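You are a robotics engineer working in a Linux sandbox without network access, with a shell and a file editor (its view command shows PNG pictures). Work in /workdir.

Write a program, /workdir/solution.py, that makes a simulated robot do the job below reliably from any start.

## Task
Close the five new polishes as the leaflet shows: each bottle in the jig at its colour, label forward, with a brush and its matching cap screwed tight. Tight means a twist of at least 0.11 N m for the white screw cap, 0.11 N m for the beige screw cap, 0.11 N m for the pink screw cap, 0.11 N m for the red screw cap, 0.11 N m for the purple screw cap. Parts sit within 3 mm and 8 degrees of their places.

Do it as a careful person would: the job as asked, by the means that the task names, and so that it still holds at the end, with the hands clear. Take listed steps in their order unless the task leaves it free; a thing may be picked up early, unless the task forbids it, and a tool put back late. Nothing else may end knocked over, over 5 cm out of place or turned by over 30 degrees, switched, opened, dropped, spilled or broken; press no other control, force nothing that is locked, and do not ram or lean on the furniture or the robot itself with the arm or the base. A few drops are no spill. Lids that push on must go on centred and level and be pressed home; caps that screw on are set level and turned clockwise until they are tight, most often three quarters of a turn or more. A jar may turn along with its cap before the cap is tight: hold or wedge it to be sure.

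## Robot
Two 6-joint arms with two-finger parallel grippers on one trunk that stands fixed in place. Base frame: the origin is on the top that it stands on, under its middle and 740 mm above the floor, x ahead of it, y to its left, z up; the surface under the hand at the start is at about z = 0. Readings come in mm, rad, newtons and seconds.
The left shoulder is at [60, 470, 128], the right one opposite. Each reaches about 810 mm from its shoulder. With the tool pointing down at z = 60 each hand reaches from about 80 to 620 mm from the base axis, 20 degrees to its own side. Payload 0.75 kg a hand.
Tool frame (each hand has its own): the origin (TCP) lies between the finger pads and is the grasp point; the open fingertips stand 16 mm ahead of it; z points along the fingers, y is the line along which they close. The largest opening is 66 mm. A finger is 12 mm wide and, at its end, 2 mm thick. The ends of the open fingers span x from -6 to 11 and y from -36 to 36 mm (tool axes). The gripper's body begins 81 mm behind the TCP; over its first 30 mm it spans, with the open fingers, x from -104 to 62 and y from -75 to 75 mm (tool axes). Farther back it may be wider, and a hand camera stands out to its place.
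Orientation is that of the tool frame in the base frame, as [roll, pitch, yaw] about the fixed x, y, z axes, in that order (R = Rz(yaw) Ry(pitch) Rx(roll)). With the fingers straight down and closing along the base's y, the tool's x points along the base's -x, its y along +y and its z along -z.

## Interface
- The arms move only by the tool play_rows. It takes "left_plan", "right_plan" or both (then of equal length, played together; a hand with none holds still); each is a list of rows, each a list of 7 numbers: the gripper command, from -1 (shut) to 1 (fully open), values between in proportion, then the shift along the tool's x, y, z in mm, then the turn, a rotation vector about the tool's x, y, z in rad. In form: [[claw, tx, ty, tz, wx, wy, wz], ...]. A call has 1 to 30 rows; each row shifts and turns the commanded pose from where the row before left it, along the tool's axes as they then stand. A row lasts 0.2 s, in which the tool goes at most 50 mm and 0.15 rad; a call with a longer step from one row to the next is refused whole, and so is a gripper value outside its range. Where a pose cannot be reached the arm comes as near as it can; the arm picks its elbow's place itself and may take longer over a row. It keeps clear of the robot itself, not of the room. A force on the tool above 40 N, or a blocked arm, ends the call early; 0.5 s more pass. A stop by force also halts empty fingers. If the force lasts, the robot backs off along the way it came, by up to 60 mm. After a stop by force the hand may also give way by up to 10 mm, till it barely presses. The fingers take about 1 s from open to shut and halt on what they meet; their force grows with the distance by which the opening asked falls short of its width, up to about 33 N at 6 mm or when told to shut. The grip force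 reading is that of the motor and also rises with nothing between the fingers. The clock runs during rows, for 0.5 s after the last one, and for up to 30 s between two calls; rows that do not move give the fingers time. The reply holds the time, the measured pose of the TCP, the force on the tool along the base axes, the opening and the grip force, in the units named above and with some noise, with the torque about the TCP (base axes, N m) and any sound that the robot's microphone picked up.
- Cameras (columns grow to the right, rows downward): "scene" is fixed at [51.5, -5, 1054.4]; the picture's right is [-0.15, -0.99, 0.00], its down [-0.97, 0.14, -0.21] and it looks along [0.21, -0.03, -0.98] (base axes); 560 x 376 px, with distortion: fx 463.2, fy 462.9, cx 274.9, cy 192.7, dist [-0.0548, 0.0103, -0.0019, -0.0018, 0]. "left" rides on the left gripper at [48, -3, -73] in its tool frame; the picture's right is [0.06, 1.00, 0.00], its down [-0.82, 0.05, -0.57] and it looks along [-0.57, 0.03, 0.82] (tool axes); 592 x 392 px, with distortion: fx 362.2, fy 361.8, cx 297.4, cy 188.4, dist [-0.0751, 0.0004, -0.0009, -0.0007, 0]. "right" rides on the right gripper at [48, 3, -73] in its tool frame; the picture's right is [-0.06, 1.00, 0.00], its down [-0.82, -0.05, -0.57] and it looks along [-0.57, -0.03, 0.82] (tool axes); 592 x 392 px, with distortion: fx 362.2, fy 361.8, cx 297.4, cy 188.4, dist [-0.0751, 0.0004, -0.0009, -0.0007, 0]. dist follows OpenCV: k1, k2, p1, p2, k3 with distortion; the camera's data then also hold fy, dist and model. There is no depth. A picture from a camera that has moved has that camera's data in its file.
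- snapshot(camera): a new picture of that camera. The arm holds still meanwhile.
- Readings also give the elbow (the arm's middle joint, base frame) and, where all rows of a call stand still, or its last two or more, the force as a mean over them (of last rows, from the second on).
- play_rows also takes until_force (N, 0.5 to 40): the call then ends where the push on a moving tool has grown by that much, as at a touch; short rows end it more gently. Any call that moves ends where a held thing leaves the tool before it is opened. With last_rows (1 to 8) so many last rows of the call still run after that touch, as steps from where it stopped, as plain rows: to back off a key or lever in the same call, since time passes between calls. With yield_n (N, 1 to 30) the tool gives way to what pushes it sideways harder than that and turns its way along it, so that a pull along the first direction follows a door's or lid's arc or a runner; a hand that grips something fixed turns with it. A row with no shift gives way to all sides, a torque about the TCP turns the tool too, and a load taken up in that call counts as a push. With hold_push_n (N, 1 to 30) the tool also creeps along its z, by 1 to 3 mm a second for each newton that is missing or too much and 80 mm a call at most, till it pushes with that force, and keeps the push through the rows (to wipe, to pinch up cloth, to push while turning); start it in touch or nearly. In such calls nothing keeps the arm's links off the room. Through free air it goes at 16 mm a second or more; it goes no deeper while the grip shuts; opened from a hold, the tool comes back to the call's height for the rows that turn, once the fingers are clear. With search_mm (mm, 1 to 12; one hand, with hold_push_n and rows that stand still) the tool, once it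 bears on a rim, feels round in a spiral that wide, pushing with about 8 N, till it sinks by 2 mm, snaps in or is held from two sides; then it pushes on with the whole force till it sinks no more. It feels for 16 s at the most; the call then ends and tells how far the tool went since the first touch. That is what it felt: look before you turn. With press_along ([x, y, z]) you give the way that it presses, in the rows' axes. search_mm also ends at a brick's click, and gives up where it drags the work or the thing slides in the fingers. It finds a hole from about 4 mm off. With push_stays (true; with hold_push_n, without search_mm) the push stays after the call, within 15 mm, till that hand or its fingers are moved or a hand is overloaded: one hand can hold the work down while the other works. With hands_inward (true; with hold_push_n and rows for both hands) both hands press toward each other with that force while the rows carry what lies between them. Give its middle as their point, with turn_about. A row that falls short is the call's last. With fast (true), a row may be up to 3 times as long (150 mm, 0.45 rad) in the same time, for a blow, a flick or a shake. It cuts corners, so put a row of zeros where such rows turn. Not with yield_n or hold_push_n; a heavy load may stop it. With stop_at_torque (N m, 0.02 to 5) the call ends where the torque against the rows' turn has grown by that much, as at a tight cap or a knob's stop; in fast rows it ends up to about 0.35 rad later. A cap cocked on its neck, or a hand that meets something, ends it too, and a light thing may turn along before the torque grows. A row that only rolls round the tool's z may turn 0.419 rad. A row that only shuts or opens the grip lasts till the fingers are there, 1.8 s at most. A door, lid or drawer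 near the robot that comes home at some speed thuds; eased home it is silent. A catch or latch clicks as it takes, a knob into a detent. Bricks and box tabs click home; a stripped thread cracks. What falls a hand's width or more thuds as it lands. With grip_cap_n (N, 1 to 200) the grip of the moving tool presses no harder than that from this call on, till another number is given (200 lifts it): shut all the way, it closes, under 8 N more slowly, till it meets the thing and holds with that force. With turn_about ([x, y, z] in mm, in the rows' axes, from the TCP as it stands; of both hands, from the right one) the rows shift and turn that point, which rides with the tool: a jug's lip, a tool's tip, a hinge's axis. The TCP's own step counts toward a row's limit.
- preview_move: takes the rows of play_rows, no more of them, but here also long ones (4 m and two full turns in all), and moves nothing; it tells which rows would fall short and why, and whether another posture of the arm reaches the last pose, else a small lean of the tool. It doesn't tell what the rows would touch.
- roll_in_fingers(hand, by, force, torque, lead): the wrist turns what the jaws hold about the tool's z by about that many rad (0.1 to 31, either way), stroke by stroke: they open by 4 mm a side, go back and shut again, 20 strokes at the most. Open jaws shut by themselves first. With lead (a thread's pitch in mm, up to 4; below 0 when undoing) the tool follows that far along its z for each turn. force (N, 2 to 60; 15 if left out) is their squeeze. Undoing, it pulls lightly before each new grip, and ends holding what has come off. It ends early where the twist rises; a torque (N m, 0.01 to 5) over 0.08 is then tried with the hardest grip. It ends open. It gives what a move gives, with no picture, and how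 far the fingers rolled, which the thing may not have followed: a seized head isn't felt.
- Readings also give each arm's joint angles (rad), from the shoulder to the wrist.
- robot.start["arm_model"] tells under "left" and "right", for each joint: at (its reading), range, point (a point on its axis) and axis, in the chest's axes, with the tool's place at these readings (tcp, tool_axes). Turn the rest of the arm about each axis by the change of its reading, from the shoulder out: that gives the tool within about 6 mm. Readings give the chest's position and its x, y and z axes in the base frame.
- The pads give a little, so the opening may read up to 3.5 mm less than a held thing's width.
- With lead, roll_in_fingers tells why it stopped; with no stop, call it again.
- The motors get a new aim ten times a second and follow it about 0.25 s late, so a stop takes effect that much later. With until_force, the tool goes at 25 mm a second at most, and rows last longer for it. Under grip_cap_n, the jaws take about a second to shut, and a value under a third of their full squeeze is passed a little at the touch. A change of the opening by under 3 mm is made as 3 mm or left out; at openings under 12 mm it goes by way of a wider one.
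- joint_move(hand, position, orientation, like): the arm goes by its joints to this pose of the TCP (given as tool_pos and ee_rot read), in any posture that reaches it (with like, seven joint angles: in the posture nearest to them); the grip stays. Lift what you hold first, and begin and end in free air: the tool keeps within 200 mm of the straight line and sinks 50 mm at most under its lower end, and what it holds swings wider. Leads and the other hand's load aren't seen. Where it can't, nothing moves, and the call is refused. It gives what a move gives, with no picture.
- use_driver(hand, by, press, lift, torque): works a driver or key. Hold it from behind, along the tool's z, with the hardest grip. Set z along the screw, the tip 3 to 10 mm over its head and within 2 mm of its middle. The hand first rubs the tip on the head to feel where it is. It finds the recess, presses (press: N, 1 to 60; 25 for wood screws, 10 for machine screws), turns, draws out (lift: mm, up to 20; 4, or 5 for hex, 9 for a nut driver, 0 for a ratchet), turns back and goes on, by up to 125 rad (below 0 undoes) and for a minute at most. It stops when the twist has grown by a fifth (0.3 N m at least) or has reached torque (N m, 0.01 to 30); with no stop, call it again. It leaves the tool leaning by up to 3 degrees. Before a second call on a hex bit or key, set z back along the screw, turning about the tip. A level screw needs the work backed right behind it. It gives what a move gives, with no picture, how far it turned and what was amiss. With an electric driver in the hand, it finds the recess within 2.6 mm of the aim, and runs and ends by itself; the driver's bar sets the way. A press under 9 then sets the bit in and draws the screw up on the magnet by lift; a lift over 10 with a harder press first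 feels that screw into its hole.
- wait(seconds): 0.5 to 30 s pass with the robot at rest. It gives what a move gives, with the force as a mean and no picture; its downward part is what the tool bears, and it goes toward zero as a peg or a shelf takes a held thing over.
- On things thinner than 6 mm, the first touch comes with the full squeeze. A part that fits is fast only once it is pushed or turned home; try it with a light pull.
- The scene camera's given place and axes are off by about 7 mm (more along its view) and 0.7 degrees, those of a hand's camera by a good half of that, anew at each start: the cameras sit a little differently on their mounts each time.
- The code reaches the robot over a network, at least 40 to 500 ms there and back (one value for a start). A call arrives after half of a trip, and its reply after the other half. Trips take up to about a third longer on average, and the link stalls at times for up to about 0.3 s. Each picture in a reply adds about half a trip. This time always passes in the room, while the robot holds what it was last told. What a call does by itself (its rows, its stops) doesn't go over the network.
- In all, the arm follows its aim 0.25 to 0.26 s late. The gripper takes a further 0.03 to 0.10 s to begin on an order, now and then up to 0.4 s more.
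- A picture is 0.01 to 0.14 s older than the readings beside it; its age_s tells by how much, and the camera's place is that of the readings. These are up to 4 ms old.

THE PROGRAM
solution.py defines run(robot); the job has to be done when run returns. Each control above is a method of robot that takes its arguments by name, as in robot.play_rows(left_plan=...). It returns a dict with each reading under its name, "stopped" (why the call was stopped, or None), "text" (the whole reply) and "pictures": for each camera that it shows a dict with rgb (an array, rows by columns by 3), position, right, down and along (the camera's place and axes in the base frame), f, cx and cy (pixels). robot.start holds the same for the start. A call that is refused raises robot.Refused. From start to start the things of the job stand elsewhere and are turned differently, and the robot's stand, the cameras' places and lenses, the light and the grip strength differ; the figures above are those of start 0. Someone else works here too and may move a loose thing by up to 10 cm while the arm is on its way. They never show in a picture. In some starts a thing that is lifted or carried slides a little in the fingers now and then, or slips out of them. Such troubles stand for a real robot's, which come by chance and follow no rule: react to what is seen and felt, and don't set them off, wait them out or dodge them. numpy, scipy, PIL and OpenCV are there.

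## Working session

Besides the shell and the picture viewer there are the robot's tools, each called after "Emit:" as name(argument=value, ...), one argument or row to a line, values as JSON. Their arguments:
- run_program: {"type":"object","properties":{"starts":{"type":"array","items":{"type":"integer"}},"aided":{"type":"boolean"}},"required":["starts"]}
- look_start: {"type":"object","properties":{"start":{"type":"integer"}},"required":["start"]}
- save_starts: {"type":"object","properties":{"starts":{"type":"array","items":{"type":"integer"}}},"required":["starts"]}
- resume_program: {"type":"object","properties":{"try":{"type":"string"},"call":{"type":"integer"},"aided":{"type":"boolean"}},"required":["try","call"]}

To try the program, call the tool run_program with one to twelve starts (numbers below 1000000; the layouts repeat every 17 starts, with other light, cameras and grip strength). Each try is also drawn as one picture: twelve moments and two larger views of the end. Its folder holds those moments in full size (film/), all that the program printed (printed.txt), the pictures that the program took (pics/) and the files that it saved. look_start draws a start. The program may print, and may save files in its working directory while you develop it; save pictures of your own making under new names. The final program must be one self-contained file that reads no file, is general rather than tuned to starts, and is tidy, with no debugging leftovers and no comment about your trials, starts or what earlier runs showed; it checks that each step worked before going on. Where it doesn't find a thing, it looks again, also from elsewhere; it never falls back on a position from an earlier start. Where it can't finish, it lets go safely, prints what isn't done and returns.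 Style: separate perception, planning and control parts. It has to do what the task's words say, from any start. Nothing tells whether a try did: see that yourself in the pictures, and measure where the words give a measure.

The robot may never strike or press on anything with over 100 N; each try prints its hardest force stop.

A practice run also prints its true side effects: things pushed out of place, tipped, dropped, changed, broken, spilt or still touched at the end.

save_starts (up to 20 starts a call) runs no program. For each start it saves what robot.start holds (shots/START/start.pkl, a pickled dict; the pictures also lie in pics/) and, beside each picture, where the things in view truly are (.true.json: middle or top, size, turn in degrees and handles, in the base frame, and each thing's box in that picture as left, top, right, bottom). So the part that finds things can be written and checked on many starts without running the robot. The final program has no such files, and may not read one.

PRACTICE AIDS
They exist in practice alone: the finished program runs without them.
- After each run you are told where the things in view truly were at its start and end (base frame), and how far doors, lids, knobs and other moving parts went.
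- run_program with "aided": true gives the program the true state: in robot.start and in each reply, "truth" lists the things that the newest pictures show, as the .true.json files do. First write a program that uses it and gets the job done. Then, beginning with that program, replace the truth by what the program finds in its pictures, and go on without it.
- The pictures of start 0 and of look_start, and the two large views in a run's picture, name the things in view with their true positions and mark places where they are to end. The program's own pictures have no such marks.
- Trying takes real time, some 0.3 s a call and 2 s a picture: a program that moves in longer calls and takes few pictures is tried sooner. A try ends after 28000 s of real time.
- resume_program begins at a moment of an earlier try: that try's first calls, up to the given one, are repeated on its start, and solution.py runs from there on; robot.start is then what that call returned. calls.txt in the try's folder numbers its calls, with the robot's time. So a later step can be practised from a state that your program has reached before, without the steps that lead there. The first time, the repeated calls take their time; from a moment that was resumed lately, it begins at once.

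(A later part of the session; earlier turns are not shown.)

Emit:
run_program(
  starts=[62,79,100039,100023,100024,100025,100026,100027,100029,100030,100032,100033],
  aided=true,
)

```text
start 62: the program ran to its end; ended at 1750 s after 931 calls; force stops 0; side effects: none; picture: runs/028_start62/film.png
truly, at the start (base frame, mm): capping jig middle [300.0, -50.0, 12.0], turned -90.0 degrees; square white bottle middle [274.0, 218.0, 34.0], turned -90.0 degrees; polish brush middle [353.0, -238.0, 38.0], turned -89.0 degrees; square beige bottle middle [323.0, 156.0, 34.0], turned -120.0 degrees; polish brush middle [353.0, -275.0, 38.0], turned -89.0 degrees; square pink bottle middle [274.0, 280.0, 34.0], turned -90.0 degrees; polish brush middle [354.0, -312.0, 38.0], turned -89.0 degrees; square red bottle middle [326.0, 235.0, 34.0], turned 139.0 degrees; polish brush middle [355.0, -349.0, 38.0], turned -89.0 degrees; square purple bottle middle [274.0, 156.0, 34.0], turned -90.0 degrees; polish brush middle [355.0, -386.0, 38.0], turned -89.0 degrees; white screw cap middle [285.0, -385.0, 19.0], turned 152.0 degrees; beige screw cap middle [161.0, -175.0, 11.0], turned 134.0 degrees; pink screw cap middle [163.0, -388.0, 11.0], turned 1.0 degrees; red screw cap middle [264.0, -247.0, 19.0], turned -20.0 degrees; purple screw cap middle [306.0, -301.0, 19.0], turned -27.0 degrees
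truly, at the end (base frame, mm): capping jig middle [300.0, -50.0, 12.0], turned -90.0 degrees; square white bottle middle [306.0, 58.0, 36.0], turned -92.0 degrees; square beige bottle middle [306.0, 4.0, 36.0], turned -92.0 degrees; square pink bottle middle [306.0, -50.0, 36.0], turned -92.0 degrees; polish brush middle [306.0, -50.0, 45.0], turned 88.0 degrees; square red bottle middle [306.0, -104.0, 36.0], turned -92.0 degrees; polish brush middle [306.0, 4.0, 45.0], turned 96.0 degrees; square purple bottle middle [306.0, -158.0, 36.0], turned -92.0 degrees; white screw cap middle [306.0, 58.0, 65.0], turned 159.0 degrees; beige screw cap middle [306.0, 4.0, 65.0], turned 117.0 degrees; pink screw cap middle [306.0, -50.0, 65.0], turned 167.0 degrees; red screw cap middle [306.0, -104.0, 65.0], turned 117.0 degrees; purple screw cap middle [306.0, -158.0, 65.0], turned 104.0 degrees; cap board middle [309.0, -314.0, 27.0], turned -89.0 degrees; bottle board middle [310.0, 218.0, 4.0], turned -90.0 degrees
setback: something was moved near the white cap
white polish: closed
beige polish: closed
pink polish: closed
red polish: closed
purple polish: closed

start 79: the program ran to its end; ended at 1475 s after 889 calls; force stops 0; side effects: none; picture: runs/028_start79/film.png
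truly, at the start (base frame, mm): capping jig middle [300.0, -50.0, 12.0], turned -90.0 degrees; square white bottle middle [274.0, 218.0, 34.0], turned -90.0 degrees; polish brush middle [353.0, -238.0, 38.0], turned -89.0 degrees; square beige bottle middle [323.0, 156.0, 34.0], turned -120.0 degrees; polish brush middle [353.0, -275.0, 38.0], turned -89.0 degrees; square pink bottle middle [274.0, 280.0, 34.0], turned -90.0 degrees; polish brush middle [354.0, -312.0, 38.0], turned -89.0 degrees; square red bottle middle [326.0, 235.0, 34.0], turned 139.0 degrees; polish brush middle [355.0, -349.0, 38.0], turned -89.0 degrees; square purple bottle middle [274.0, 156.0, 34.0], turned -90.0 degrees; polish brush middle [355.0, -386.0, 38.0], turned -89.0 degrees; white screw cap middle [285.0, -385.0, 19.0], turned 152.0 degrees; beige screw cap middle [161.0, -175.0, 11.0], turned 134.0 degrees; pink screw cap middle [163.0, -388.0, 11.0], turned 1.0 degrees; red screw cap middle [264.0, -247.0, 19.0], turned -20.0 degrees; purple screw cap middle [306.0, -301.0, 19.0], turned -27.0 degrees
truly, at the end (base frame, mm): capping jig middle [300.0, -50.0, 12.0], turned -90.0 degrees; square white bottle middle [306.0, 58.0, 36.0], turned -92.0 degrees; polish brush middle [306.0, -50.0, 45.0], turned 88.0 degrees; square beige bottle middle [306.0, 4.0, 36.0], turned -92.0 degrees; square pink bottle middle [306.0, -50.0, 36.0], turned -92.0 degrees; polish brush middle [306.0, 4.0, 45.0], turned 86.0 degrees; square red bottle middle [306.0, -103.0, 36.0], turned -91.0 degrees; square purple bottle middle [306.0, -158.0, 36.0], turned -92.0 degrees; white screw cap middle [306.0, 58.0, 65.0], turned 146.0 degrees; beige screw cap middle [306.0, 4.0, 65.0], turned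 121.0 degrees; pink screw cap middle [306.0, -50.0, 65.0], turned -171.0 degrees; red screw cap middle [306.0, -103.0, 65.0], turned 103.0 degrees; purple screw cap middle [306.0, -158.0, 65.0], turned -94.0 degrees; cap board middle [308.0, -314.0, 27.0], turned -90.0 degrees; bottle board middle [310.0, 218.0, 4.0], turned -90.0 degrees
white polish: closed
beige polish: closed
pink polish: closed
red polish: closed
purple polish: closed

start 100039: the program ran to its end; ended at 2601 s after 1265 calls; force stops 0; side effects: none; picture: runs/028_start100039/film.png
truly, at the start (base frame, mm): capping jig middle [300.0, -50.0, 12.0], turned -90.0 degrees; square white bottle middle [274.0, 218.0, 34.0], turned -90.0 degrees; polish brush middle [353.0, -238.0, 38.0], turned -89.0 degrees; square beige bottle middle [323.0, 156.0, 34.0], turned -120.0 degrees; polish brush middle [353.0, -275.0, 38.0], turned -89.0 degrees; square pink bottle middle [274.0, 280.0, 34.0], turned -90.0 degrees; polish brush middle [354.0, -312.0, 38.0], turned -89.0 degrees; square red bottle middle [326.0, 235.0, 34.0], turned 139.0 degrees; polish brush middle [355.0, -349.0, 38.0], turned -89.0 degrees; square purple bottle middle [274.0, 156.0, 34.0], turned -90.0 degrees; polish brush middle [355.0, -386.0, 38.0], turned -89.0 degrees; white screw cap middle [285.0, -385.0, 19.0], turned 152.0 degrees; beige screw cap middle [161.0, -175.0, 11.0], turned 134.0 degrees; pink screw cap middle [163.0, -388.0, 11.0], turned 1.0 degrees; red screw cap middle [264.0, -247.0, 19.0], turned -20.0 degrees; purple screw cap middle [306.0, -301.0, 19.0], turned -27.0 degrees
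truly, at the end (base frame, mm): capping jig middle [300.0, -50.0, 12.0], turned -90.0 degrees; square white bottle middle [306.0, 58.0, 36.0], turned -92.0 degrees; square beige bottle middle [306.0, 4.0, 36.0], turned -92.0 degrees; polish brush middle [279.0, 24.0, 27.0], turned -110.0 degrees; square pink bottle middle [306.0, -50.0, 36.0], turned -92.0 degrees; square red bottle middle [306.0, -104.0, 36.0], turned -92.0 degrees; square purple bottle middle [306.0, -158.0, 36.0], turned -91.0 degrees; white screw cap middle [306.0, 58.0, 65.0], turned -63.0 degrees; beige screw cap middle [306.0, 4.0, 65.0], turned 115.0 degrees; pink screw cap middle [306.0, -50.0, 65.0], turned 114.0 degrees; red screw cap middle [306.0, -104.0, 65.0], turned 112.0 degrees; purple screw cap middle [257.0, -323.0, 19.0], turned -34.0 degrees; cap board middle [310.0, -314.0, 27.0], turned -89.0 degrees; bottle board middle [310.0, 218.0, 4.0], turned -90.0 degrees
setback: test drop
setback: the purple bottle did not get to its place
setback: the hand does not get down to the purple bottle
setback: the right arm was stopped: stopped in row 6 (right hand): the held thing left the tool; the commanded pose is now the measured one
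setback: the purple bottle did not get to its place
setback: test drop
setback: the white bottle did not get to its place
setback: test drop
setback: the brush did not get to its place
setback: test drop
setback: the brush did not get to its place
setback: no hand can bring the brush to its place
setback: no hand can bring the brush to its place
setback: no hand can bring the brush to its place
setback: no hand can bring the brush to its place
setback: no hand can bring the brush to its place
setback: no hand can bring the brush to its place
setback: no hand can bring the brush to its place
setback: no hand can bring the brush to its place
setback: something was moved near the white cap
setback: test drop
setback: the white cap did not get to its place
setback: the hand does not get down to the white cap
white polish: closed
beige polish: closed
pink polish: closed
red polish: closed
purple polish: not done, it has no brush

start 100023: the program ran to its end; ended at 1974 s after 1150 calls; force stops 0; side effects: none; picture: runs/028_start100023/film.png
truly, at the start (base frame, mm): capping jig middle [277.0, 39.0, 12.0], turned 19.0 degrees; square white bottle middle [284.0, 304.0, 34.0], turned 82.0 degrees; polish brush middle [353.0, -144.0, 38.0], turned -90.0 degrees; square beige bottle middle [346.0, 265.0, 34.0], turned -84.0 degrees; polish brush middle [353.0, -181.0, 38.0], turned -90.0 degrees; square pink bottle middle [287.0, 381.0, 34.0], turned -114.0 degrees; polish brush middle [353.0, -218.0, 38.0], turned -90.0 degrees; square red bottle middle [340.0, 327.0, 34.0], turned -84.0 degrees; polish brush middle [353.0, -255.0, 38.0], turned -90.0 degrees; square purple bottle middle [275.0, 257.0, 34.0], turned -84.0 degrees;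 polish brush middle [353.0, -292.0, 38.0], turned -90.0 degrees; white screw cap middle [236.0, -239.0, 19.0], turned -134.0 degrees; beige screw cap middle [196.0, -67.0, 11.0], turned 139.0 degrees; pink screw cap middle [150.0, -324.0, 11.0], turned -8.0 degrees; red screw cap middle [193.0, -151.0, 11.0], turned 168.0 degrees; purple screw cap middle [319.0, -213.0, 19.0], turned 49.0 degrees
truly, at the end (base frame, mm): capping jig middle [277.0, 39.0, 12.0], turned 19.0 degrees; square white bottle middle [172.0, 10.0, 36.0], turned 19.0 degrees; square beige bottle middle [224.0, 27.0, 36.0], turned 17.0 degrees; square pink bottle middle [275.0, 45.0, 36.0], turned 17.0 degrees; square red bottle middle [326.0, 63.0, 36.0], turned 17.0 degrees; polish brush middle [202.0, 14.0, 28.0], turned -136.0 degrees; square purple bottle middle [377.0, 80.0, 36.0], turned 17.0 degrees; white screw cap middle [233.0, -241.0, 19.0], turned -140.0 degrees; beige screw cap middle [224.0, 27.0, 65.0], turned -139.0 degrees; pink screw cap middle [275.0, 45.0, 65.0], turned 144.0 degrees; red screw cap middle [326.0, 63.0, 65.0], turned -136.0 degrees; purple screw cap middle [377.0, 80.0, 65.0], turned 144.0 degrees; bottle board middle [304.0, 323.0, 4.0], turned -84.0 degrees; cap board middle [309.0, -218.0, 27.0], turned -90.0 degrees; swatch display leaflet middle [409.0, -840.0, 153.0], turned -90.0 degrees
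setback: test drop
setback: the purple bottle did not get to its place
setback: test drop
setback: the pink bottle did not get to its place
setback: something was moved near the white bottle
setback: something was moved near the beige bottle
setback: test drop
setback: the beige bottle did not get to its place
setback: test drop
setback: the brush did not get to its place
setback: test drop
setback: the brush did not get to its place
setback: the brush does not go in
setback: the brush is not where it was put
setback: the brush did not get to its place
setback: no hand can bring the brush to its place
setback: no hand can bring the brush to its place
setback: no hand can bring the brush to its place
setback: no hand can bring the brush to its place
setback: no hand can bring the brush to its place
setback: no hand can bring the brush to its place
setback: no hand can bring the brush to its place
white polish: not done, it has no brush
beige polish: closed
pink polish: closed
red polish: closed
purple polish: closed

start 100024: the program ran to its end; ended at 2086 s after 1084 calls; force stops 0; side effects: none; picture: runs/028_start100024/film.png
truly, at the start (base frame, mm): capping jig middle [275.0, 51.0, 12.0], turned 83.0 degrees; square white bottle middle [247.0, 307.0, 34.0], turned 149.0 degrees; polish brush middle [303.0, -144.0, 38.0], turned -90.0 degrees; square beige bottle middle [296.0, 256.0, 34.0], turned -90.0 degrees; polish brush middle [303.0, -181.0, 38.0], turned -90.0 degrees; square pink bottle middle [224.0, 380.0, 34.0], turned -90.0 degrees; polish brush middle [303.0, -218.0, 38.0], turned -90.0 degrees; square red bottle middle [296.0, 318.0, 34.0], turned -90.0 degrees; polish brush middle [303.0, -255.0, 38.0], turned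 -90.0 degrees; square purple bottle middle [224.0, 256.0, 34.0], turned -90.0 degrees; polish brush middle [303.0, -292.0, 38.0], turned -90.0 degrees; white screw cap middle [186.0, -284.0, 19.0], turned 42.0 degrees; beige screw cap middle [148.0, -220.0, 11.0], turned -118.0 degrees; pink screw cap middle [133.0, -339.0, 11.0], turned 55.0 degrees; red screw cap middle [221.0, -137.0, 19.0], turned -7.0 degrees; purple screw cap middle [240.0, -218.0, 24.0], turned -90.0 degrees
truly, at the end (base frame, mm): capping jig middle [275.0, 51.0, 12.0], turned 83.0 degrees; square white bottle middle [256.0, -55.0, 36.0], turned 81.0 degrees; square beige bottle middle [262.0, -1.0, 36.0], turned 83.0 degrees; square pink bottle middle [269.0, 52.0, 36.0], turned 81.0 degrees; polish brush middle [262.0, -1.0, 45.0], turned -39.0 degrees; square red bottle middle [275.0, 106.0, 36.0], turned 81.0 degrees; square purple bottle middle [282.0, 159.0, 36.0], turned 81.0 degrees; polish brush middle [269.0, 52.0, 45.0], turned -72.0 degrees; white screw cap middle [256.0, -55.0, 65.0], turned 123.0 degrees; beige screw cap middle [262.0, -1.0, 65.0], turned 37.0 degrees; pink screw cap middle [269.0, 52.0, 65.0], turned -63.0 degrees; red screw cap middle [275.0, 106.0, 65.0], turned 52.0 degrees; purple screw cap middle [282.0, 159.0, 65.0], turned 20.0 degrees; bottle board middle [260.0, 318.0, 4.0], turned -90.0 degrees; cap board middle [259.0, -219.0, 27.0], turned -90.0 degrees; swatch display leaflet middle [359.0, -840.0, 153.0], turned -90.0 degrees
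setback: test drop
setback: the beige bottle did not get to its place
setback: test drop
setback: the pink bottle did not get to its place
setback: test drop
setback: the red bottle did not get to its place
setback: test drop
setback: the purple bottle did not get to its place
setback: test drop
setback: the brush did not get to its place
setback: something was moved near the red cap
white polish: closed
beige polish: closed
pink polish: closed
red polish: closed
purple polish: closed

start 100025: the program ran to its end; ended at 1931 s after 956 calls; force stops 0; side effects: none; picture: runs/028_start100025/film.png
truly, at the start (base frame, mm): capping jig middle [200.0, 0.0, 12.0], turned -90.0 degrees; square white bottle middle [179.0, 251.0, 34.0], turned -176.0 degrees; square beige bottle middle [246.0, 206.0, 34.0], turned -90.0 degrees; square pink bottle middle [174.0, 330.0, 34.0], turned -90.0 degrees; square red bottle middle [246.0, 268.0, 34.0], turned -90.0 degrees; square purple bottle middle [174.0, 206.0, 34.0], turned -90.0 degrees; white screw cap middle [291.0, -405.0, 11.0], turned -48.0 degrees; beige screw cap middle [160.0, -184.0, 24.0], turned -97.0 degrees; pink screw cap middle [216.0, -422.0, 11.0], turned 51.0 degrees; red screw cap middle [124.0, -216.0, 24.0], turned -97.0 degrees; purple screw cap middle [166.0, -319.0, 19.0], turned -118.0 degrees; polish batch leaflet middle [432.0, 6.0, 133.0], turned -86.0 degrees; cap board middle [170.0, -262.0, 27.0], turned -97.0 degrees; bottle board middle [210.0, 268.0, 4.0], turned -90.0 degrees
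truly, at the end (base frame, mm): capping jig middle [200.0, 0.0, 12.0], turned -90.0 degrees; square white bottle middle [206.0, 108.0, 36.0], turned -92.0 degrees; square beige bottle middle [205.0, 54.0, 36.0], turned -90.0 degrees; polish brush middle [206.0, 54.0, 45.0], turned 91.0 degrees; square pink bottle middle [206.0, 0.0, 36.0], turned -92.0 degrees; polish brush middle [246.0, -137.0, 4.0], turned 113.0 degrees; square red bottle middle [206.0, -54.0, 36.0], turned -92.0 degrees; polish brush middle [206.0, 0.0, 45.0], turned 14.0 degrees; square purple bottle middle [206.0, -108.0, 36.0], turned -90.0 degrees; white screw cap middle [206.0, 108.0, 65.0], turned -88.0 degrees; beige screw cap middle [205.0, 54.0, 65.0], turned 158.0 degrees; pink screw cap middle [206.0, 0.0, 65.0], turned -154.0 degrees; red screw cap middle [206.0, -54.0, 65.0], turned 154.0 degrees; purple screw cap middle [162.0, -318.0, 19.0], turned 152.0 degrees; cap board middle [170.0, -263.0, 27.0], turned -97.0 degrees; bottle board middle [210.0, 268.0, 4.0], turned -90.0 degrees
setback: test drop
setback: the purple bottle did not get to its place
setback: test drop
setback: the red bottle did not get to its place
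setback: test drop
setback: the brush did not get to its place
setback: test drop
setback: the brush did not get to its place
setback: test drop
setback: the brush did not get to its place
setback: no hand can bring the brush to its place
setback: no hand can bring the brush to its place
setback: no hand can bring the brush to its place
setback: no hand can bring the brush to its place
setback: no hand can bring the brush to its place
setback: no hand can bring the brush to its place
setback: no hand can bring the brush to its place
setback: no hand can bring the brush to its place
white polish: closed
beige polish: closed
pink polish: closed
red polish: closed
purple polish: not done, it has no brush

start 100026: the program ran to its end; ended at 1835 s after 1104 calls; force stops 0; side effects: none; picture: runs/028_start100026/film.png
truly, at the start (base frame, mm): capping jig middle [235.0, 56.0, 12.0], turned -150.0 degrees; square white bottle middle [224.0, 318.0, 34.0], turned -90.0 degrees; polish brush middle [303.0, -144.0, 38.0], turned -90.0 degrees; square beige bottle middle [276.0, 257.0, 34.0], turned 152.0 degrees; polish brush middle [303.0, -181.0, 38.0], turned -90.0 degrees; square pink bottle middle [245.0, 379.0, 34.0], turned 145.0 degrees; polish brush middle [303.0, -218.0, 38.0], turned -90.0 degrees; square red bottle middle [296.0, 353.0, 34.0], turned 6.0 degrees; polish brush middle [303.0, -255.0, 38.0], turned -90.0 degrees; square purple bottle middle [224.0, 256.0, 34.0], turned -90.0 degrees; polish brush middle [303.0, -292.0, 38.0], turned -90.0 degrees; white screw cap middle [165.0, -235.0, 16.0], turned 155.0 degrees; beige screw cap middle [157.0, -100.0, 11.0], turned 149.0 degrees; pink screw cap middle [90.0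, -338.0, 11.0], turned -103.0 degrees; red screw cap middle [271.0, -65.0, 11.0], turned -11.0 degrees; purple screw cap middle [254.0, -181.0, 19.0], turned -49.0 degrees
truly, at the end (base frame, mm): capping jig middle [235.0, 56.0, 12.0], turned -150.0 degrees; square white bottle middle [331.0, 105.0, 36.0], turned -152.0 degrees; square beige bottle middle [285.0, 78.0, 36.0], turned -152.0 degrees; square pink bottle middle [238.0, 51.0, 36.0], turned -152.0 degrees; square red bottle middle [191.0, 24.0, 36.0], turned -152.0 degrees; square purple bottle middle [145.0, -3.0, 36.0], turned -152.0 degrees; white screw cap middle [331.0, 105.0, 65.0], turned -120.0 degrees; beige screw cap middle [285.0, 78.0, 65.0], turned -64.0 degrees; pink screw cap middle [238.0, 51.0, 65.0], turned -89.0 degrees; red screw cap middle [191.0, 24.0, 65.0], turned 116.0 degrees; purple screw cap middle [145.0, -3.0, 65.0], turned 59.0 degrees; bottle board middle [260.0, 318.0, 4.0], turned -90.0 degrees; cap board middle [259.0, -219.0, 27.0], turned -90.0 degrees; swatch display leaflet middle [359.0, -840.0, 153.0], turned -90.0 degrees
setback: test drop
setback: the beige bottle did not get to its place
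setback: test drop
setback: the brush did not get to its place
setback: test drop
setback: the brush did not get to its place
setback: test drop
setback: the red cap did not get to its place
setback: test drop
setback: the purple cap did not get to its place
white polish: closed
beige polish: closed
pink polish: closed
red polish: closed
purple polish: closed

start 100027: the program ran to its end; ended at 2464 s after 1222 calls; force stops 0; side effects: none; picture: runs/028_start100027/film.png
truly, at the start (base frame, mm): capping jig middle [224.0, 70.0, 12.0], turned -70.0 degrees; square white bottle middle [224.0, 318.0, 34.0], turned -90.0 degrees; polish brush middle [303.0, -144.0, 38.0], turned -90.0 degrees; square beige bottle middle [296.0, 256.0, 34.0], turned -90.0 degrees; polish brush middle [303.0, -181.0, 38.0], turned -90.0 degrees; square pink bottle middle [224.0, 380.0, 34.0], turned -90.0 degrees; polish brush middle [303.0, -218.0, 38.0], turned -90.0 degrees; square red bottle middle [296.0, 318.0, 34.0], turned -90.0 degrees; polish brush middle [303.0, -255.0, 38.0], turned -90.0 degrees; square purple bottle middle [224.0, 256.0, 34.0], turned -90.0 degrees; polish brush middle [303.0, -292.0, 38.0], turned -90.0 degrees; white screw cap middle [195.0, -272.0, 19.0], turned 134.0 degrees; beige screw cap middle [290.0, -83.0, 11.0], turned -13.0 degrees; pink screw cap middle [135.0, -323.0, 11.0], turned -35.0 degrees; red screw cap middle [99.0, -102.0, 11.0], turned 131.0 degrees; purple screw cap middle [270.0, -220.0, 19.0], turned 109.0 degrees
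truly, at the end (base frame, mm): capping jig middle [224.0, 70.0, 12.0], turned -70.0 degrees; square white bottle middle [193.0, 173.0, 36.0], turned -72.0 degrees; square beige bottle middle [211.0, 123.0, 36.0], turned -72.0 degrees; square pink bottle middle [230.0, 72.0, 36.0], turned -72.0 degrees; square red bottle middle [249.0, 21.0, 36.0], turned -72.0 degrees; square purple bottle middle [268.0, -29.0, 36.0], turned -72.0 degrees; white screw cap middle [193.0, 173.0, 65.0], turned -155.0 degrees; beige screw cap middle [211.0, 123.0, 65.0], turned 119.0 degrees; pink screw cap middle [230.0, 72.0, 65.0], turned 149.0 degrees; red screw cap middle [249.0, 21.0, 65.0], turned 34.0 degrees; purple screw cap middle [268.0, -29.0, 65.0], turned 62.0 degrees; bottle board middle [260.0, 318.0, 4.0], turned -90.0 degrees; cap board middle [258.0, -220.0, 27.0], turned -90.0 degrees; swatch display leaflet middle [359.0, -840.0, 153.0], turned -90.0 degrees; polish batch leaflet middle [479.0, 80.0, 133.0], turned -90.0 degrees
setback: something was moved near the purple bottle
setback: test drop
setback: the red bottle did not get to its place
setback: test drop
setback: the brush did not get to its place
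setback: test drop
setback: the beige cap did not get to its place
setback: the beige cap cannot be set the way it is held
setback: the beige cap cannot be set the way it is held
setback: the beige cap cannot be set the way it is held
setback: the beige cap had to be put down
setback: the beige cap cannot be set the way it is held
setback: the beige cap cannot be set the way it is held
setback: the beige cap cannot be set the way it is held
setback: the beige cap had to be put down
setback: the beige cap cannot be set the way it is held
setback: the beige cap cannot be set the way it is held
setback: the beige cap cannot be set the way it is held
setback: the beige cap had to be put down
setback: test drop
setback: the pink cap did not get to its place
setback: test drop
setback: the red cap did not get to its place
white polish: closed
beige polish: closed
pink polish: closed
red polish: closed
purple polish: closed

start 100029: the program ran to its end; ended at 2008 s after 1058 calls; force stops 0; side effects: none; picture: runs/028_start100029/film.png
truly, at the start (base frame, mm): capping jig middle [300.0, 0.0, 12.0], turned -90.0 degrees; square white bottle middle [273.0, 267.0, 34.0], turned -80.0 degrees; polish brush middle [353.0, -194.0, 38.0], turned -90.0 degrees; square beige bottle middle [355.0, 219.0, 34.0], turned -80.0 degrees; polish brush middle [353.0, -231.0, 38.0], turned -90.0 degrees; square pink bottle middle [263.0, 328.0, 34.0], turned -80.0 degrees; polish brush middle [353.0, -268.0, 38.0], turned -90.0 degrees; square red bottle middle [319.0, 296.0, 34.0], turned 64.0 degrees; polish brush middle [353.0, -305.0, 38.0], turned -90.0 degrees; square purple bottle middle [284.0, 206.0, 34.0], turned -80.0 degrees; polish brush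 middle [353.0, -342.0, 38.0], turned -90.0 degrees; white screw cap middle [195.0, -306.0, 11.0], turned -176.0 degrees; beige screw cap middle [214.0, -179.0, 16.0], turned 169.0 degrees; pink screw cap middle [187.0, -362.0, 11.0], turned -67.0 degrees; red screw cap middle [276.0, -178.0, 19.0], turned 51.0 degrees; purple screw cap middle [305.0, -232.0, 19.0], turned -74.0 degrees
truly, at the end (base frame, mm): capping jig middle [300.0, 0.0, 12.0], turned -90.0 degrees; square white bottle middle [306.0, 108.0, 36.0], turned -92.0 degrees; polish brush middle [264.0, -156.0, 4.0], turned -123.0 degrees; square beige bottle middle [306.0, 54.0, 36.0], turned -92.0 degrees; polish brush middle [356.0, -133.0, 4.0], turned 55.0 degrees; square pink bottle middle [306.0, 0.0, 36.0], turned -92.0 degrees; square red bottle middle [306.0, -54.0, 36.0], turned -91.0 degrees; square purple bottle middle [306.0, -107.0, 36.0], turned -90.0 degrees; polish brush middle [306.0, 0.0, 45.0], turned 76.0 degrees; white screw cap middle [306.0, 108.0, 65.0], turned 52.0 degrees; beige screw cap middle [306.0, 54.0, 65.0], turned -114.0 degrees; pink screw cap middle [306.0, 0.0, 65.0], turned 127.0 degrees; red screw cap middle [276.0, -176.0, 19.0], turned 53.0 degrees; purple screw cap middle [304.0, -233.0, 19.0], turned 15.0 degrees; cap board middle [308.0, -269.0, 27.0], turned -90.0 degrees; bottle board middle [309.0, 274.0, 4.0], turned -80.0 degrees
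setback: test drop
setback: the purple bottle did not get to its place
setback: the purple bottle was not found
setback: test drop
setback: the red bottle did not get to its place
setback: no hand can bring the red bottle to its place
setback: no hand can bring the red bottle to its place
setback: no hand can bring the red bottle to its place
setback: test drop
setback: the pink bottle did not get to its place
setback: test drop
setback: the brush did not get to its place
setback: test drop
setback: the brush did not get to its place
setback: no hand can bring the brush to its place
setback: no hand can bring the brush to its place
setback: no hand can bring the brush to its place
setback: no hand can bring the brush to its place
setback: no hand can bring the brush to its place
setback: no hand can bring the brush to its place
setback: no hand can bring the brush to its place
setback: no hand can bring the brush to its place
setback: no hand can bring the brush to its place
setback: no hand can bring the brush to its place
setback: no hand can bring the brush to its place
setback: no hand can bring the brush to its place
setback: no hand can bring the brush to its place
setback: no hand can bring the brush to its place
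setback: no hand can bring the brush to its place
setback: no hand can bring the brush to its place
setback: something was moved near the beige cap
white polish: closed
beige polish: closed
pink polish: closed
red polish: not done, it has no brush
purple polish: not done, it has no brush

start 100030: the program ran to its end; ended at 2622 s after 1319 calls; force stops 0; side effects: none; picture: runs/028_start100030/film.png
truly, at the start (base frame, mm): capping jig middle [250.0, 50.0, 12.0], turned -90.0 degrees; square white bottle middle [232.0, 323.0, 34.0], turned -92.0 degrees; polish brush middle [303.0, -144.0, 38.0], turned -90.0 degrees; square beige bottle middle [302.0, 259.0, 34.0], turned -92.0 degrees; polish brush middle [303.0, -181.0, 38.0], turned -90.0 degrees; square pink bottle middle [238.0, 367.0, 34.0], turned 98.0 degrees; polish brush middle [303.0, -218.0, 38.0], turned -90.0 degrees; square red bottle middle [304.0, 321.0, 34.0], turned -92.0 degrees; polish brush middle [303.0, -255.0, 38.0], turned -90.0 degrees; square purple bottle middle [230.0, 262.0, 34.0], turned -92.0 degrees; polish brush middle [303.0, -292.0, 38.0], turned -90.0 degrees; white screw cap middle [195.0, -240.0, 19.0], turned -80.0 degrees; beige screw cap middle [124.0, -99.0, 11.0], turned 166.0 degrees; pink screw cap middle [195.0, -386.0, 11.0], turned -122.0 degrees; red screw cap middle [180.0, -173.0, 19.0], turned -135.0 degrees; purple screw cap middle [272.0, -224.0, 19.0], turned -86.0 degrees
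truly, at the end (base frame, mm): capping jig middle [250.0, 50.0, 12.0], turned -90.0 degrees; square white bottle middle [256.0, 158.0, 36.0], turned -92.0 degrees; square beige bottle middle [256.0, 104.0, 36.0], turned -92.0 degrees; square pink bottle middle [257.0, 51.0, 36.0], turned 90.0 degrees; square red bottle middle [256.0, -4.0, 36.0], turned -92.0 degrees; square purple bottle middle [256.0, -58.0, 36.0], turned -92.0 degrees; polish brush middle [257.0, 50.0, 46.0], turned 149.0 degrees; white screw cap middle [256.0, 158.0, 65.0], turned -165.0 degrees; beige screw cap middle [256.0, 104.0, 65.0], turned 176.0 degrees; pink screw cap middle [380.0, -165.0, 16.0], turned 29.0 degrees; red screw cap middle [256.0, -4.0, 65.0], turned 95.0 degrees; purple screw cap middle [256.0, -58.0, 65.0], turned 145.0 degrees; bottle board middle [268.0, 322.0, 4.0], turned -92.0 degrees; cap board middle [259.0, -219.0, 27.0], turned -90.0 degrees; swatch display leaflet middle [359.0, -840.0, 153.0], turned -90.0 degrees
setback: test drop
setback: the purple bottle did not get to its place
setback: something was moved near the purple bottle
setback: test drop
setback: the pink bottle did not get to its place
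setback: test drop
setback: the pink cap did not get to its place
setback: the pink cap cannot be set the way it is held
setback: the pink cap cannot be set the way it is held
setback: the pink cap cannot be set the way it is held
setback: the pink cap had to be put down
setback: the pink cap cannot be set the way it is held
setback: the pink cap cannot be set the way it is held
setback: the pink cap cannot be set the way it is held
setback: the pink cap had to be put down
setback: the pink cap cannot be set the way it is held
setback: the pink cap cannot be set the way it is held
setback: the pink cap cannot be set the way it is held
setback: the pink cap had to be put down
setback: test drop
setback: the red cap did not get to its place
setback: test drop
setback: the pink cap cannot be set the way it is held
setback: the pink cap cannot be set the way it is held
setback: the pink cap cannot be set the way it is held
setback: the pink cap had to be put down
setback: the pink cap cannot be set the way it is held
setback: the pink cap cannot be set the way it is held
setback: the pink cap cannot be set the way it is held
setback: the pink cap had to be put down
setback: the pink cap cannot be set the way it is held
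setback: the pink cap cannot be set the way it is held
setback: the pink cap cannot be set the way it is held
setback: the pink cap had to be put down
setback: the pink cap cannot be set the way it is held
setback: the pink cap cannot be set the way it is held
setback: the pink cap cannot be set the way it is held
setback: the pink cap had to be put down
white polish: closed
beige polish: closed
pink polish: not done, its cap is not screwed tight
red polish: closed
purple polish: closed

start 100032: the program ran to its end; ended at 1815 s after 1078 calls; force stops 0; side effects: none; picture: runs/028_start100032/film.png
truly, at the start (base frame, mm): capping jig middle [217.0, 18.0, 12.0], turned 9.0 degrees; square white bottle middle [227.0, 304.0, 34.0], turned 82.0 degrees; polish brush middle [303.0, -144.0, 38.0], turned -90.0 degrees; square beige bottle middle [306.0, 281.0, 34.0], turned -60.0 degrees; polish brush middle [303.0, -181.0, 38.0], turned -90.0 degrees; square pink bottle middle [268.0, 367.0, 34.0], turned -83.0 degrees; polish brush middle [303.0, -218.0, 38.0], turned -90.0 degrees; square red bottle middle [289.0, 326.0, 34.0], turned -86.0 degrees; polish brush middle [303.0, -255.0, 38.0], turned -90.0 degrees; square purple bottle middle [222.0, 258.0, 34.0], turned -86.0 degrees; polish brush middle [303.0, -292.0, 38.0], turned -90.0 degrees; white screw cap middle [37.0, -104.0, 11.0], turned 177.0 degrees; beige screw cap middle [216.0, -133.0, 19.0], turned -53.0 degrees; pink screw cap middle [180.0, -305.0, 19.0], turned 49.0 degrees; red screw cap middle [73.0, -130.0, 11.0], turned 176.0 degrees; purple screw cap middle [240.0, -218.0, 24.0], turned -90.0 degrees
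truly, at the end (base frame, mm): capping jig middle [217.0, 18.0, 12.0], turned 9.0 degrees; square white bottle middle [110.0, 7.0, 36.0], turned 8.0 degrees; square beige bottle middle [163.0, 15.0, 36.0], turned 8.0 degrees; polish brush middle [216.0, 24.0, 45.0], turned -174.0 degrees; square pink bottle middle [216.0, 24.0, 36.0], turned 7.0 degrees; square red bottle middle [269.0, 33.0, 36.0], turned 9.0 degrees; square purple bottle middle [323.0, 41.0, 36.0], turned 7.0 degrees; white screw cap middle [110.0, 7.0, 65.0], turned -54.0 degrees; beige screw cap middle [163.0, 15.0, 65.0], turned -175.0 degrees; pink screw cap middle [216.0, 24.0, 65.0], turned 172.0 degrees; red screw cap middle [269.0, 33.0, 65.0], turned 111.0 degrees; purple screw cap middle [323.0, 41.0, 65.0], turned 19.0 degrees; bottle board middle [253.0, 323.0, 4.0], turned -86.0 degrees; cap board middle [258.0, -220.0, 27.0], turned -90.0 degrees
setback: test drop
setback: the purple bottle did not get to its place
setback: test drop
setback: test drop
setback: the beige bottle did not get to its place
setback: test drop
setback: test drop
setback: the purple cap did not get to its place
white polish: closed
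beige polish: closed
pink polish: closed
red polish: closed
purple polish: closed

start 100033: the program ran to its end; ended at 1972 s after 1069 calls; force stops 0; side effects: none; picture: runs/028_start100033/film.png
truly, at the start (base frame, mm): capping jig middle [300.0, 100.0, 12.0], turned -90.0 degrees; square white bottle middle [272.0, 367.0, 34.0], turned -127.0 degrees; polish brush middle [353.0, -94.0, 38.0], turned -90.0 degrees; square beige bottle middle [358.0, 322.0, 34.0], turned 8.0 degrees; polish brush middle [353.0, -131.0, 38.0], turned -90.0 degrees; square pink bottle middle [305.0, 431.0, 34.0], turned 148.0 degrees; polish brush middle [353.0, -168.0, 38.0], turned -90.0 degrees; square red bottle middle [357.0, 372.0, 34.0], turned -93.0 degrees; polish brush middle [353.0, -205.0, 38.0], turned -90.0 degrees; square purple bottle middle [282.0, 314.0, 34.0], turned -93.0 degrees; polish brush middle [353.0, -242.0, 38.0], turned -90.0 degrees; white screw cap middle [178.0, -321.0, 11.0], turned 63.0 degrees; beige screw cap middle [277.0, -99.0, 19.0], turned -46.0 degrees; pink screw cap middle [266.0, -250.0, 19.0], turned -149.0 degrees; red screw cap middle [87.0, -27.0, 11.0], turned -109.0 degrees; purple screw cap middle [266.0, -172.0, 19.0], turned 49.0 degrees
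truly, at the end (base frame, mm): capping jig middle [300.0, 100.0, 12.0], turned -90.0 degrees; square white bottle middle [306.0, 208.0, 36.0], turned -92.0 degrees; square beige bottle middle [306.0, 154.0, 36.0], turned -92.0 degrees; square pink bottle middle [306.0, 100.0, 36.0], turned -92.0 degrees; square red bottle middle [306.0, 46.0, 36.0], turned -92.0 degrees; polish brush middle [306.0, -8.0, 45.0], turned -59.0 degrees; square purple bottle middle [306.0, -8.0, 36.0], turned -92.0 degrees; white screw cap middle [306.0, 208.0, 65.0], turned -127.0 degrees; beige screw cap middle [306.0, 154.0, 65.0], turned -98.0 degrees; pink screw cap middle [306.0, 100.0, 65.0], turned 163.0 degrees; red screw cap middle [306.0, 46.0, 65.0], turned -169.0 degrees; purple screw cap middle [306.0, -8.0, 65.0], turned -111.0 degrees; bottle board middle [322.0, 374.0, 4.0], turned -93.0 degrees; cap board middle [308.0, -169.0, 27.0], turned -91.0 degrees; swatch display leaflet middle [409.0, -790.0, 153.0], turned -90.0 degrees
setback: test drop
setback: the purple bottle did not get to its place
setback: test drop
setback: the beige bottle did not get to its place
setback: test drop
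setback: the brush did not get to its place
setback: test drop
setback: the beige cap did not get to its place
setback: test drop
setback: the purple cap did not get to its place
white polish: closed
beige polish: closed
pink polish: closed
red polish: closed
purple polish: closed
```

```bash
cd /workdir; ls; ls dev dev/src; wc -l dev/src/*; ls runs | tail -20; cat dev/build.sh; cat dev/exp5.py
```

```text
dev
pics
runs
shots
solution.py
start0
dev:
a.png
b.png
base0.py
base1.py
brush_seat.npy
build.sh
cal
cal_saved.py
col.pkl
ctl1.py
devlog.py
e1.py
e2.py
e3.py
e4.py
e5.py
e6.py
e7.py
ed.py
ends.pkl
eng.py
exp1.py
exp2.py
exp3.py
exp4.py
exp5.py
exp6.py
exp7.py
faces.pkl
geo.py
guard.pkl
lib.py
log.pkl
m0.png
m1.png
mont.py
out.txt
parts.pkl
plot.py
show.sh
sight.pkl
src
src_017
src_021
src_022
src_023
src_025
src_027
src_028
t1.py
t10.py
t11.py
t12.py
t13.py
t14.py
t15.py
t16.py
t17.py
t18.py
t19.py
t2.py
t20.py
t21.py
t22.py
t23.py
t24.py
t25.py
t26.py
t27.py
t28.py
t29.py
t3.py
t30.py
t31.py
t32.py
t33.py
t34.py
t35.py
t36.py
t37.py
t38.py
t39.py
t4.py
t40.py
t41.py
t42.py
t43.py
t44.py
t45.py
t46.py
t47.py
t48.py
t49.py
t5.py
t50.py
t51.py
t52.py
t53.py
t54.py
t55.py
t56.py
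t57.py
t58.py
t59.py
t6.py
t60.py
t61.py
t62.py
t63.py
t64.py
t65.py
t66.py
t67.py
t68.py
t7.py
t70.py
t71.py
t72.py
t73.py
t74.py
t75.py
t76.py
t77.py
t78.py
t79.py
t8.py
t80.py
t81.py
t82.py
t83.py
t84.py
t85.py
t86.py
t87.py
t88.py
t89.py
t9.py
t90.py
tracks.pkl
truths.pkl

dev/src:
a_geometry.py
b_shapes.py
c_vision.py
d_things.py
e_space.py
f_plan.py
g_arm.py
h_watch.py
i_hands.py
j_job.py
   149 dev/src/a_geometry.py
   150 dev/src/b_shapes.py
   196 dev/src/c_vision.py
   388 dev/src/d_things.py
   125 dev/src/e_space.py
   295 dev/src/f_plan.py
   184 dev/src/g_arm.py
   368 dev/src/h_watch.py
   256 dev/src/i_hands.py
    80 dev/src/j_job.py
  2191 total
027_start33
027_start34
027_start37
027_start40
027_start41
027_start45
027_start53
027_start60
028_start100023
028_start100024
028_start100025
028_start100026
028_start100027
028_start100029
028_start100030
028_start100032
028_start100033
028_start100039
028_start62
028_start79
cd /workdir/dev; cat src/[a-z]_*.py devlog.py > ../solution.py; python -m pyflakes ../solution.py 2>/dev/null; python -c "compile(open('/workdir/solution.py').read(),'s','exec')"; wc -l ../solution.py


import os as _os
_START=int(_os.getcwd().split('start')[-1])
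if _START>=100000:
    _rng=np.random.default_rng(_START); _DROPS={}
    _set0=Handling.set; _line0=Handling.line_up
    def _drop(H,why):
        arm=H.arm; say('DROP',why,H.part,arm.pose[:3,3]); _DROPS[H.part]=1
        arm.jaws(0); raise Setback('test drop')
    def _set(H,goal,pocket):
        if H.part not in _DROPS and len(_DROPS)<5 and _rng.random()<0.3:
            arm=H.arm; kind=H.part.kind; goals,worth=H.rate_goals(goal); g=goals[np.argmax(worth)]
            body=np.vstack([hand_spheres(arm.opening),held_spheres(kind,H.hold)])
            path=route(arm.model,arm.pose,shift(z=max(STANDOFF,kind.entry+14))@g@inverse(H.hold),body,H.scene.obstacles())
            if path is not None:
                n=int(_rng.integers(1,len(path)+1))
                if n>2: arm.follow(path[:n-2],rest=0)
                arm.width=kind.width+6; arm.follow(path[max(n-2,0):n],rest=4); _drop(H,f'{n}/{len(path)}')
        return _set0(H,goal,pocket)
    def _line(H,goal,pocket,entry):
        r=_line0(H,goal,pocket,entry)
        if H.part not in _DROPS and len(_DROPS)<5 and _rng.random()<0.08:
            H.arm.jaws(H.part.kind.width+6); _drop(H,'over')
        return r
    Handling.set=_set; Handling.line_up=_line
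```

```bash
cd /workdir/dev/src; cat j_job.py
```

```text
# ======================================================================================================================
# The job
# ======================================================================================================================

class Job:
    """The leaflet's steps in their order: all bottles, all brushes, then the caps."""

    def __init__(self, robot):
        self.scene = Scene()
        self.robot = Robot(robot, self.scene)
        self.watch = Watch(self.robot, self.scene)
        self.handling = Handling(self.robot, self.watch, self.scene)

    def plan(self, parts, pocket):
        move = plan([arm.model for arm in self.robot.arms], self.scene, parts, pocket)
        if move is None:
            parts[0].looks = 0
            raise Setback(f"no hand can bring the {parts[0]} to its place")
        return move

    def advance(self, kind, pocket):
        """Make one move toward having a part of this kind in place at a pocket."""
        self.watch.find_missing()
        if self.scene.lacking(pocket) is not kind:
            return
        parts = [part for part in self.scene.parts
                 if part.kind is kind and (part.pocket is None if kind is BRUSHES else part.colour == pocket)]
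        known = [part for part in parts if part.pose is not None]
        part = self.plan(known, pocket).part if len(known) > 1 else (known or parts)[0]
        if part.pocket is not None:
            self.handling.screw(part)
            return
        self.watch.study(part)
        if part.pocket is None:
            move = self.plan([part], pocket)
            say('MOVE',part,pocket,move.model.hand,'ENDS'*move.style.by_ends+'NARROW'*(move.style.leeway<5),np.degrees(np.arcsin(np.clip(move.grip[Z,X],-1,1))).round(),np.degrees(np.arccos(-0.99999*move.grip[Z,Z])).round(),np.degrees(np.arccos(-0.99999*(part.pose@move.grip)[Z,Z])).round(),move.pocket is not None,round(move.worth,1),part.middle)
            self.handling.carry(move)

    def persist(self, step, done):
        """Repeat a step until it has its effect, or has gone wrong or led nowhere too often."""
        patience = 12
        while patience > 0 and not done():
            try:
                step()
                patience -= 2
            except Setback as setback:
                print("setback:", setback)
                say('SETBACK',setback)
                self.handling.get_clear()
                patience -= 3

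    def work(self):
        scene = self.scene
        self.persist(self.watch.map_scene, lambda: scene.mapped)
        for kind, hand in ((BOTTLES, "left"), (BRUSHES, "right"), (CAPS, "right")) if scene.mapped else ():
            far_first = np.argsort(-np.linalg.norm(apply(scene.jig, POCKETS) - SHOULDER[hand], axis=1)).tolist()
            for pocket in 2 * far_first:
                self.persist(lambda: self.advance(kind, pocket), lambda: scene.lacking(pocket) is not kind)

    def finish(self):
        """Let go, take the hands away, and tell what has been done and what has not."""
        if self.handling.part is not None:
            self.handling.put_down()
        for arm in self.robot.arms:
            self.persist(lambda: self.robot.park(arm), lambda: arm in self.robot.waiting)
        undone = {BOTTLES: "its bottle is not in the jig", BRUSHES: "it has no brush", CAPS: "its cap is not screwed tight"}
        for pocket, colour in enumerate(COLOURS):
            kind = self.scene.lacking(pocket)
            print(f"{colour} polish:", f"not done, {undone[kind]}" if kind else "closed")
            say('RESULT',colour,kind and kind.name)


def run(robot):
    job = Job(robot)
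    try:
        job.work()
    finally:
        job.finish()
```

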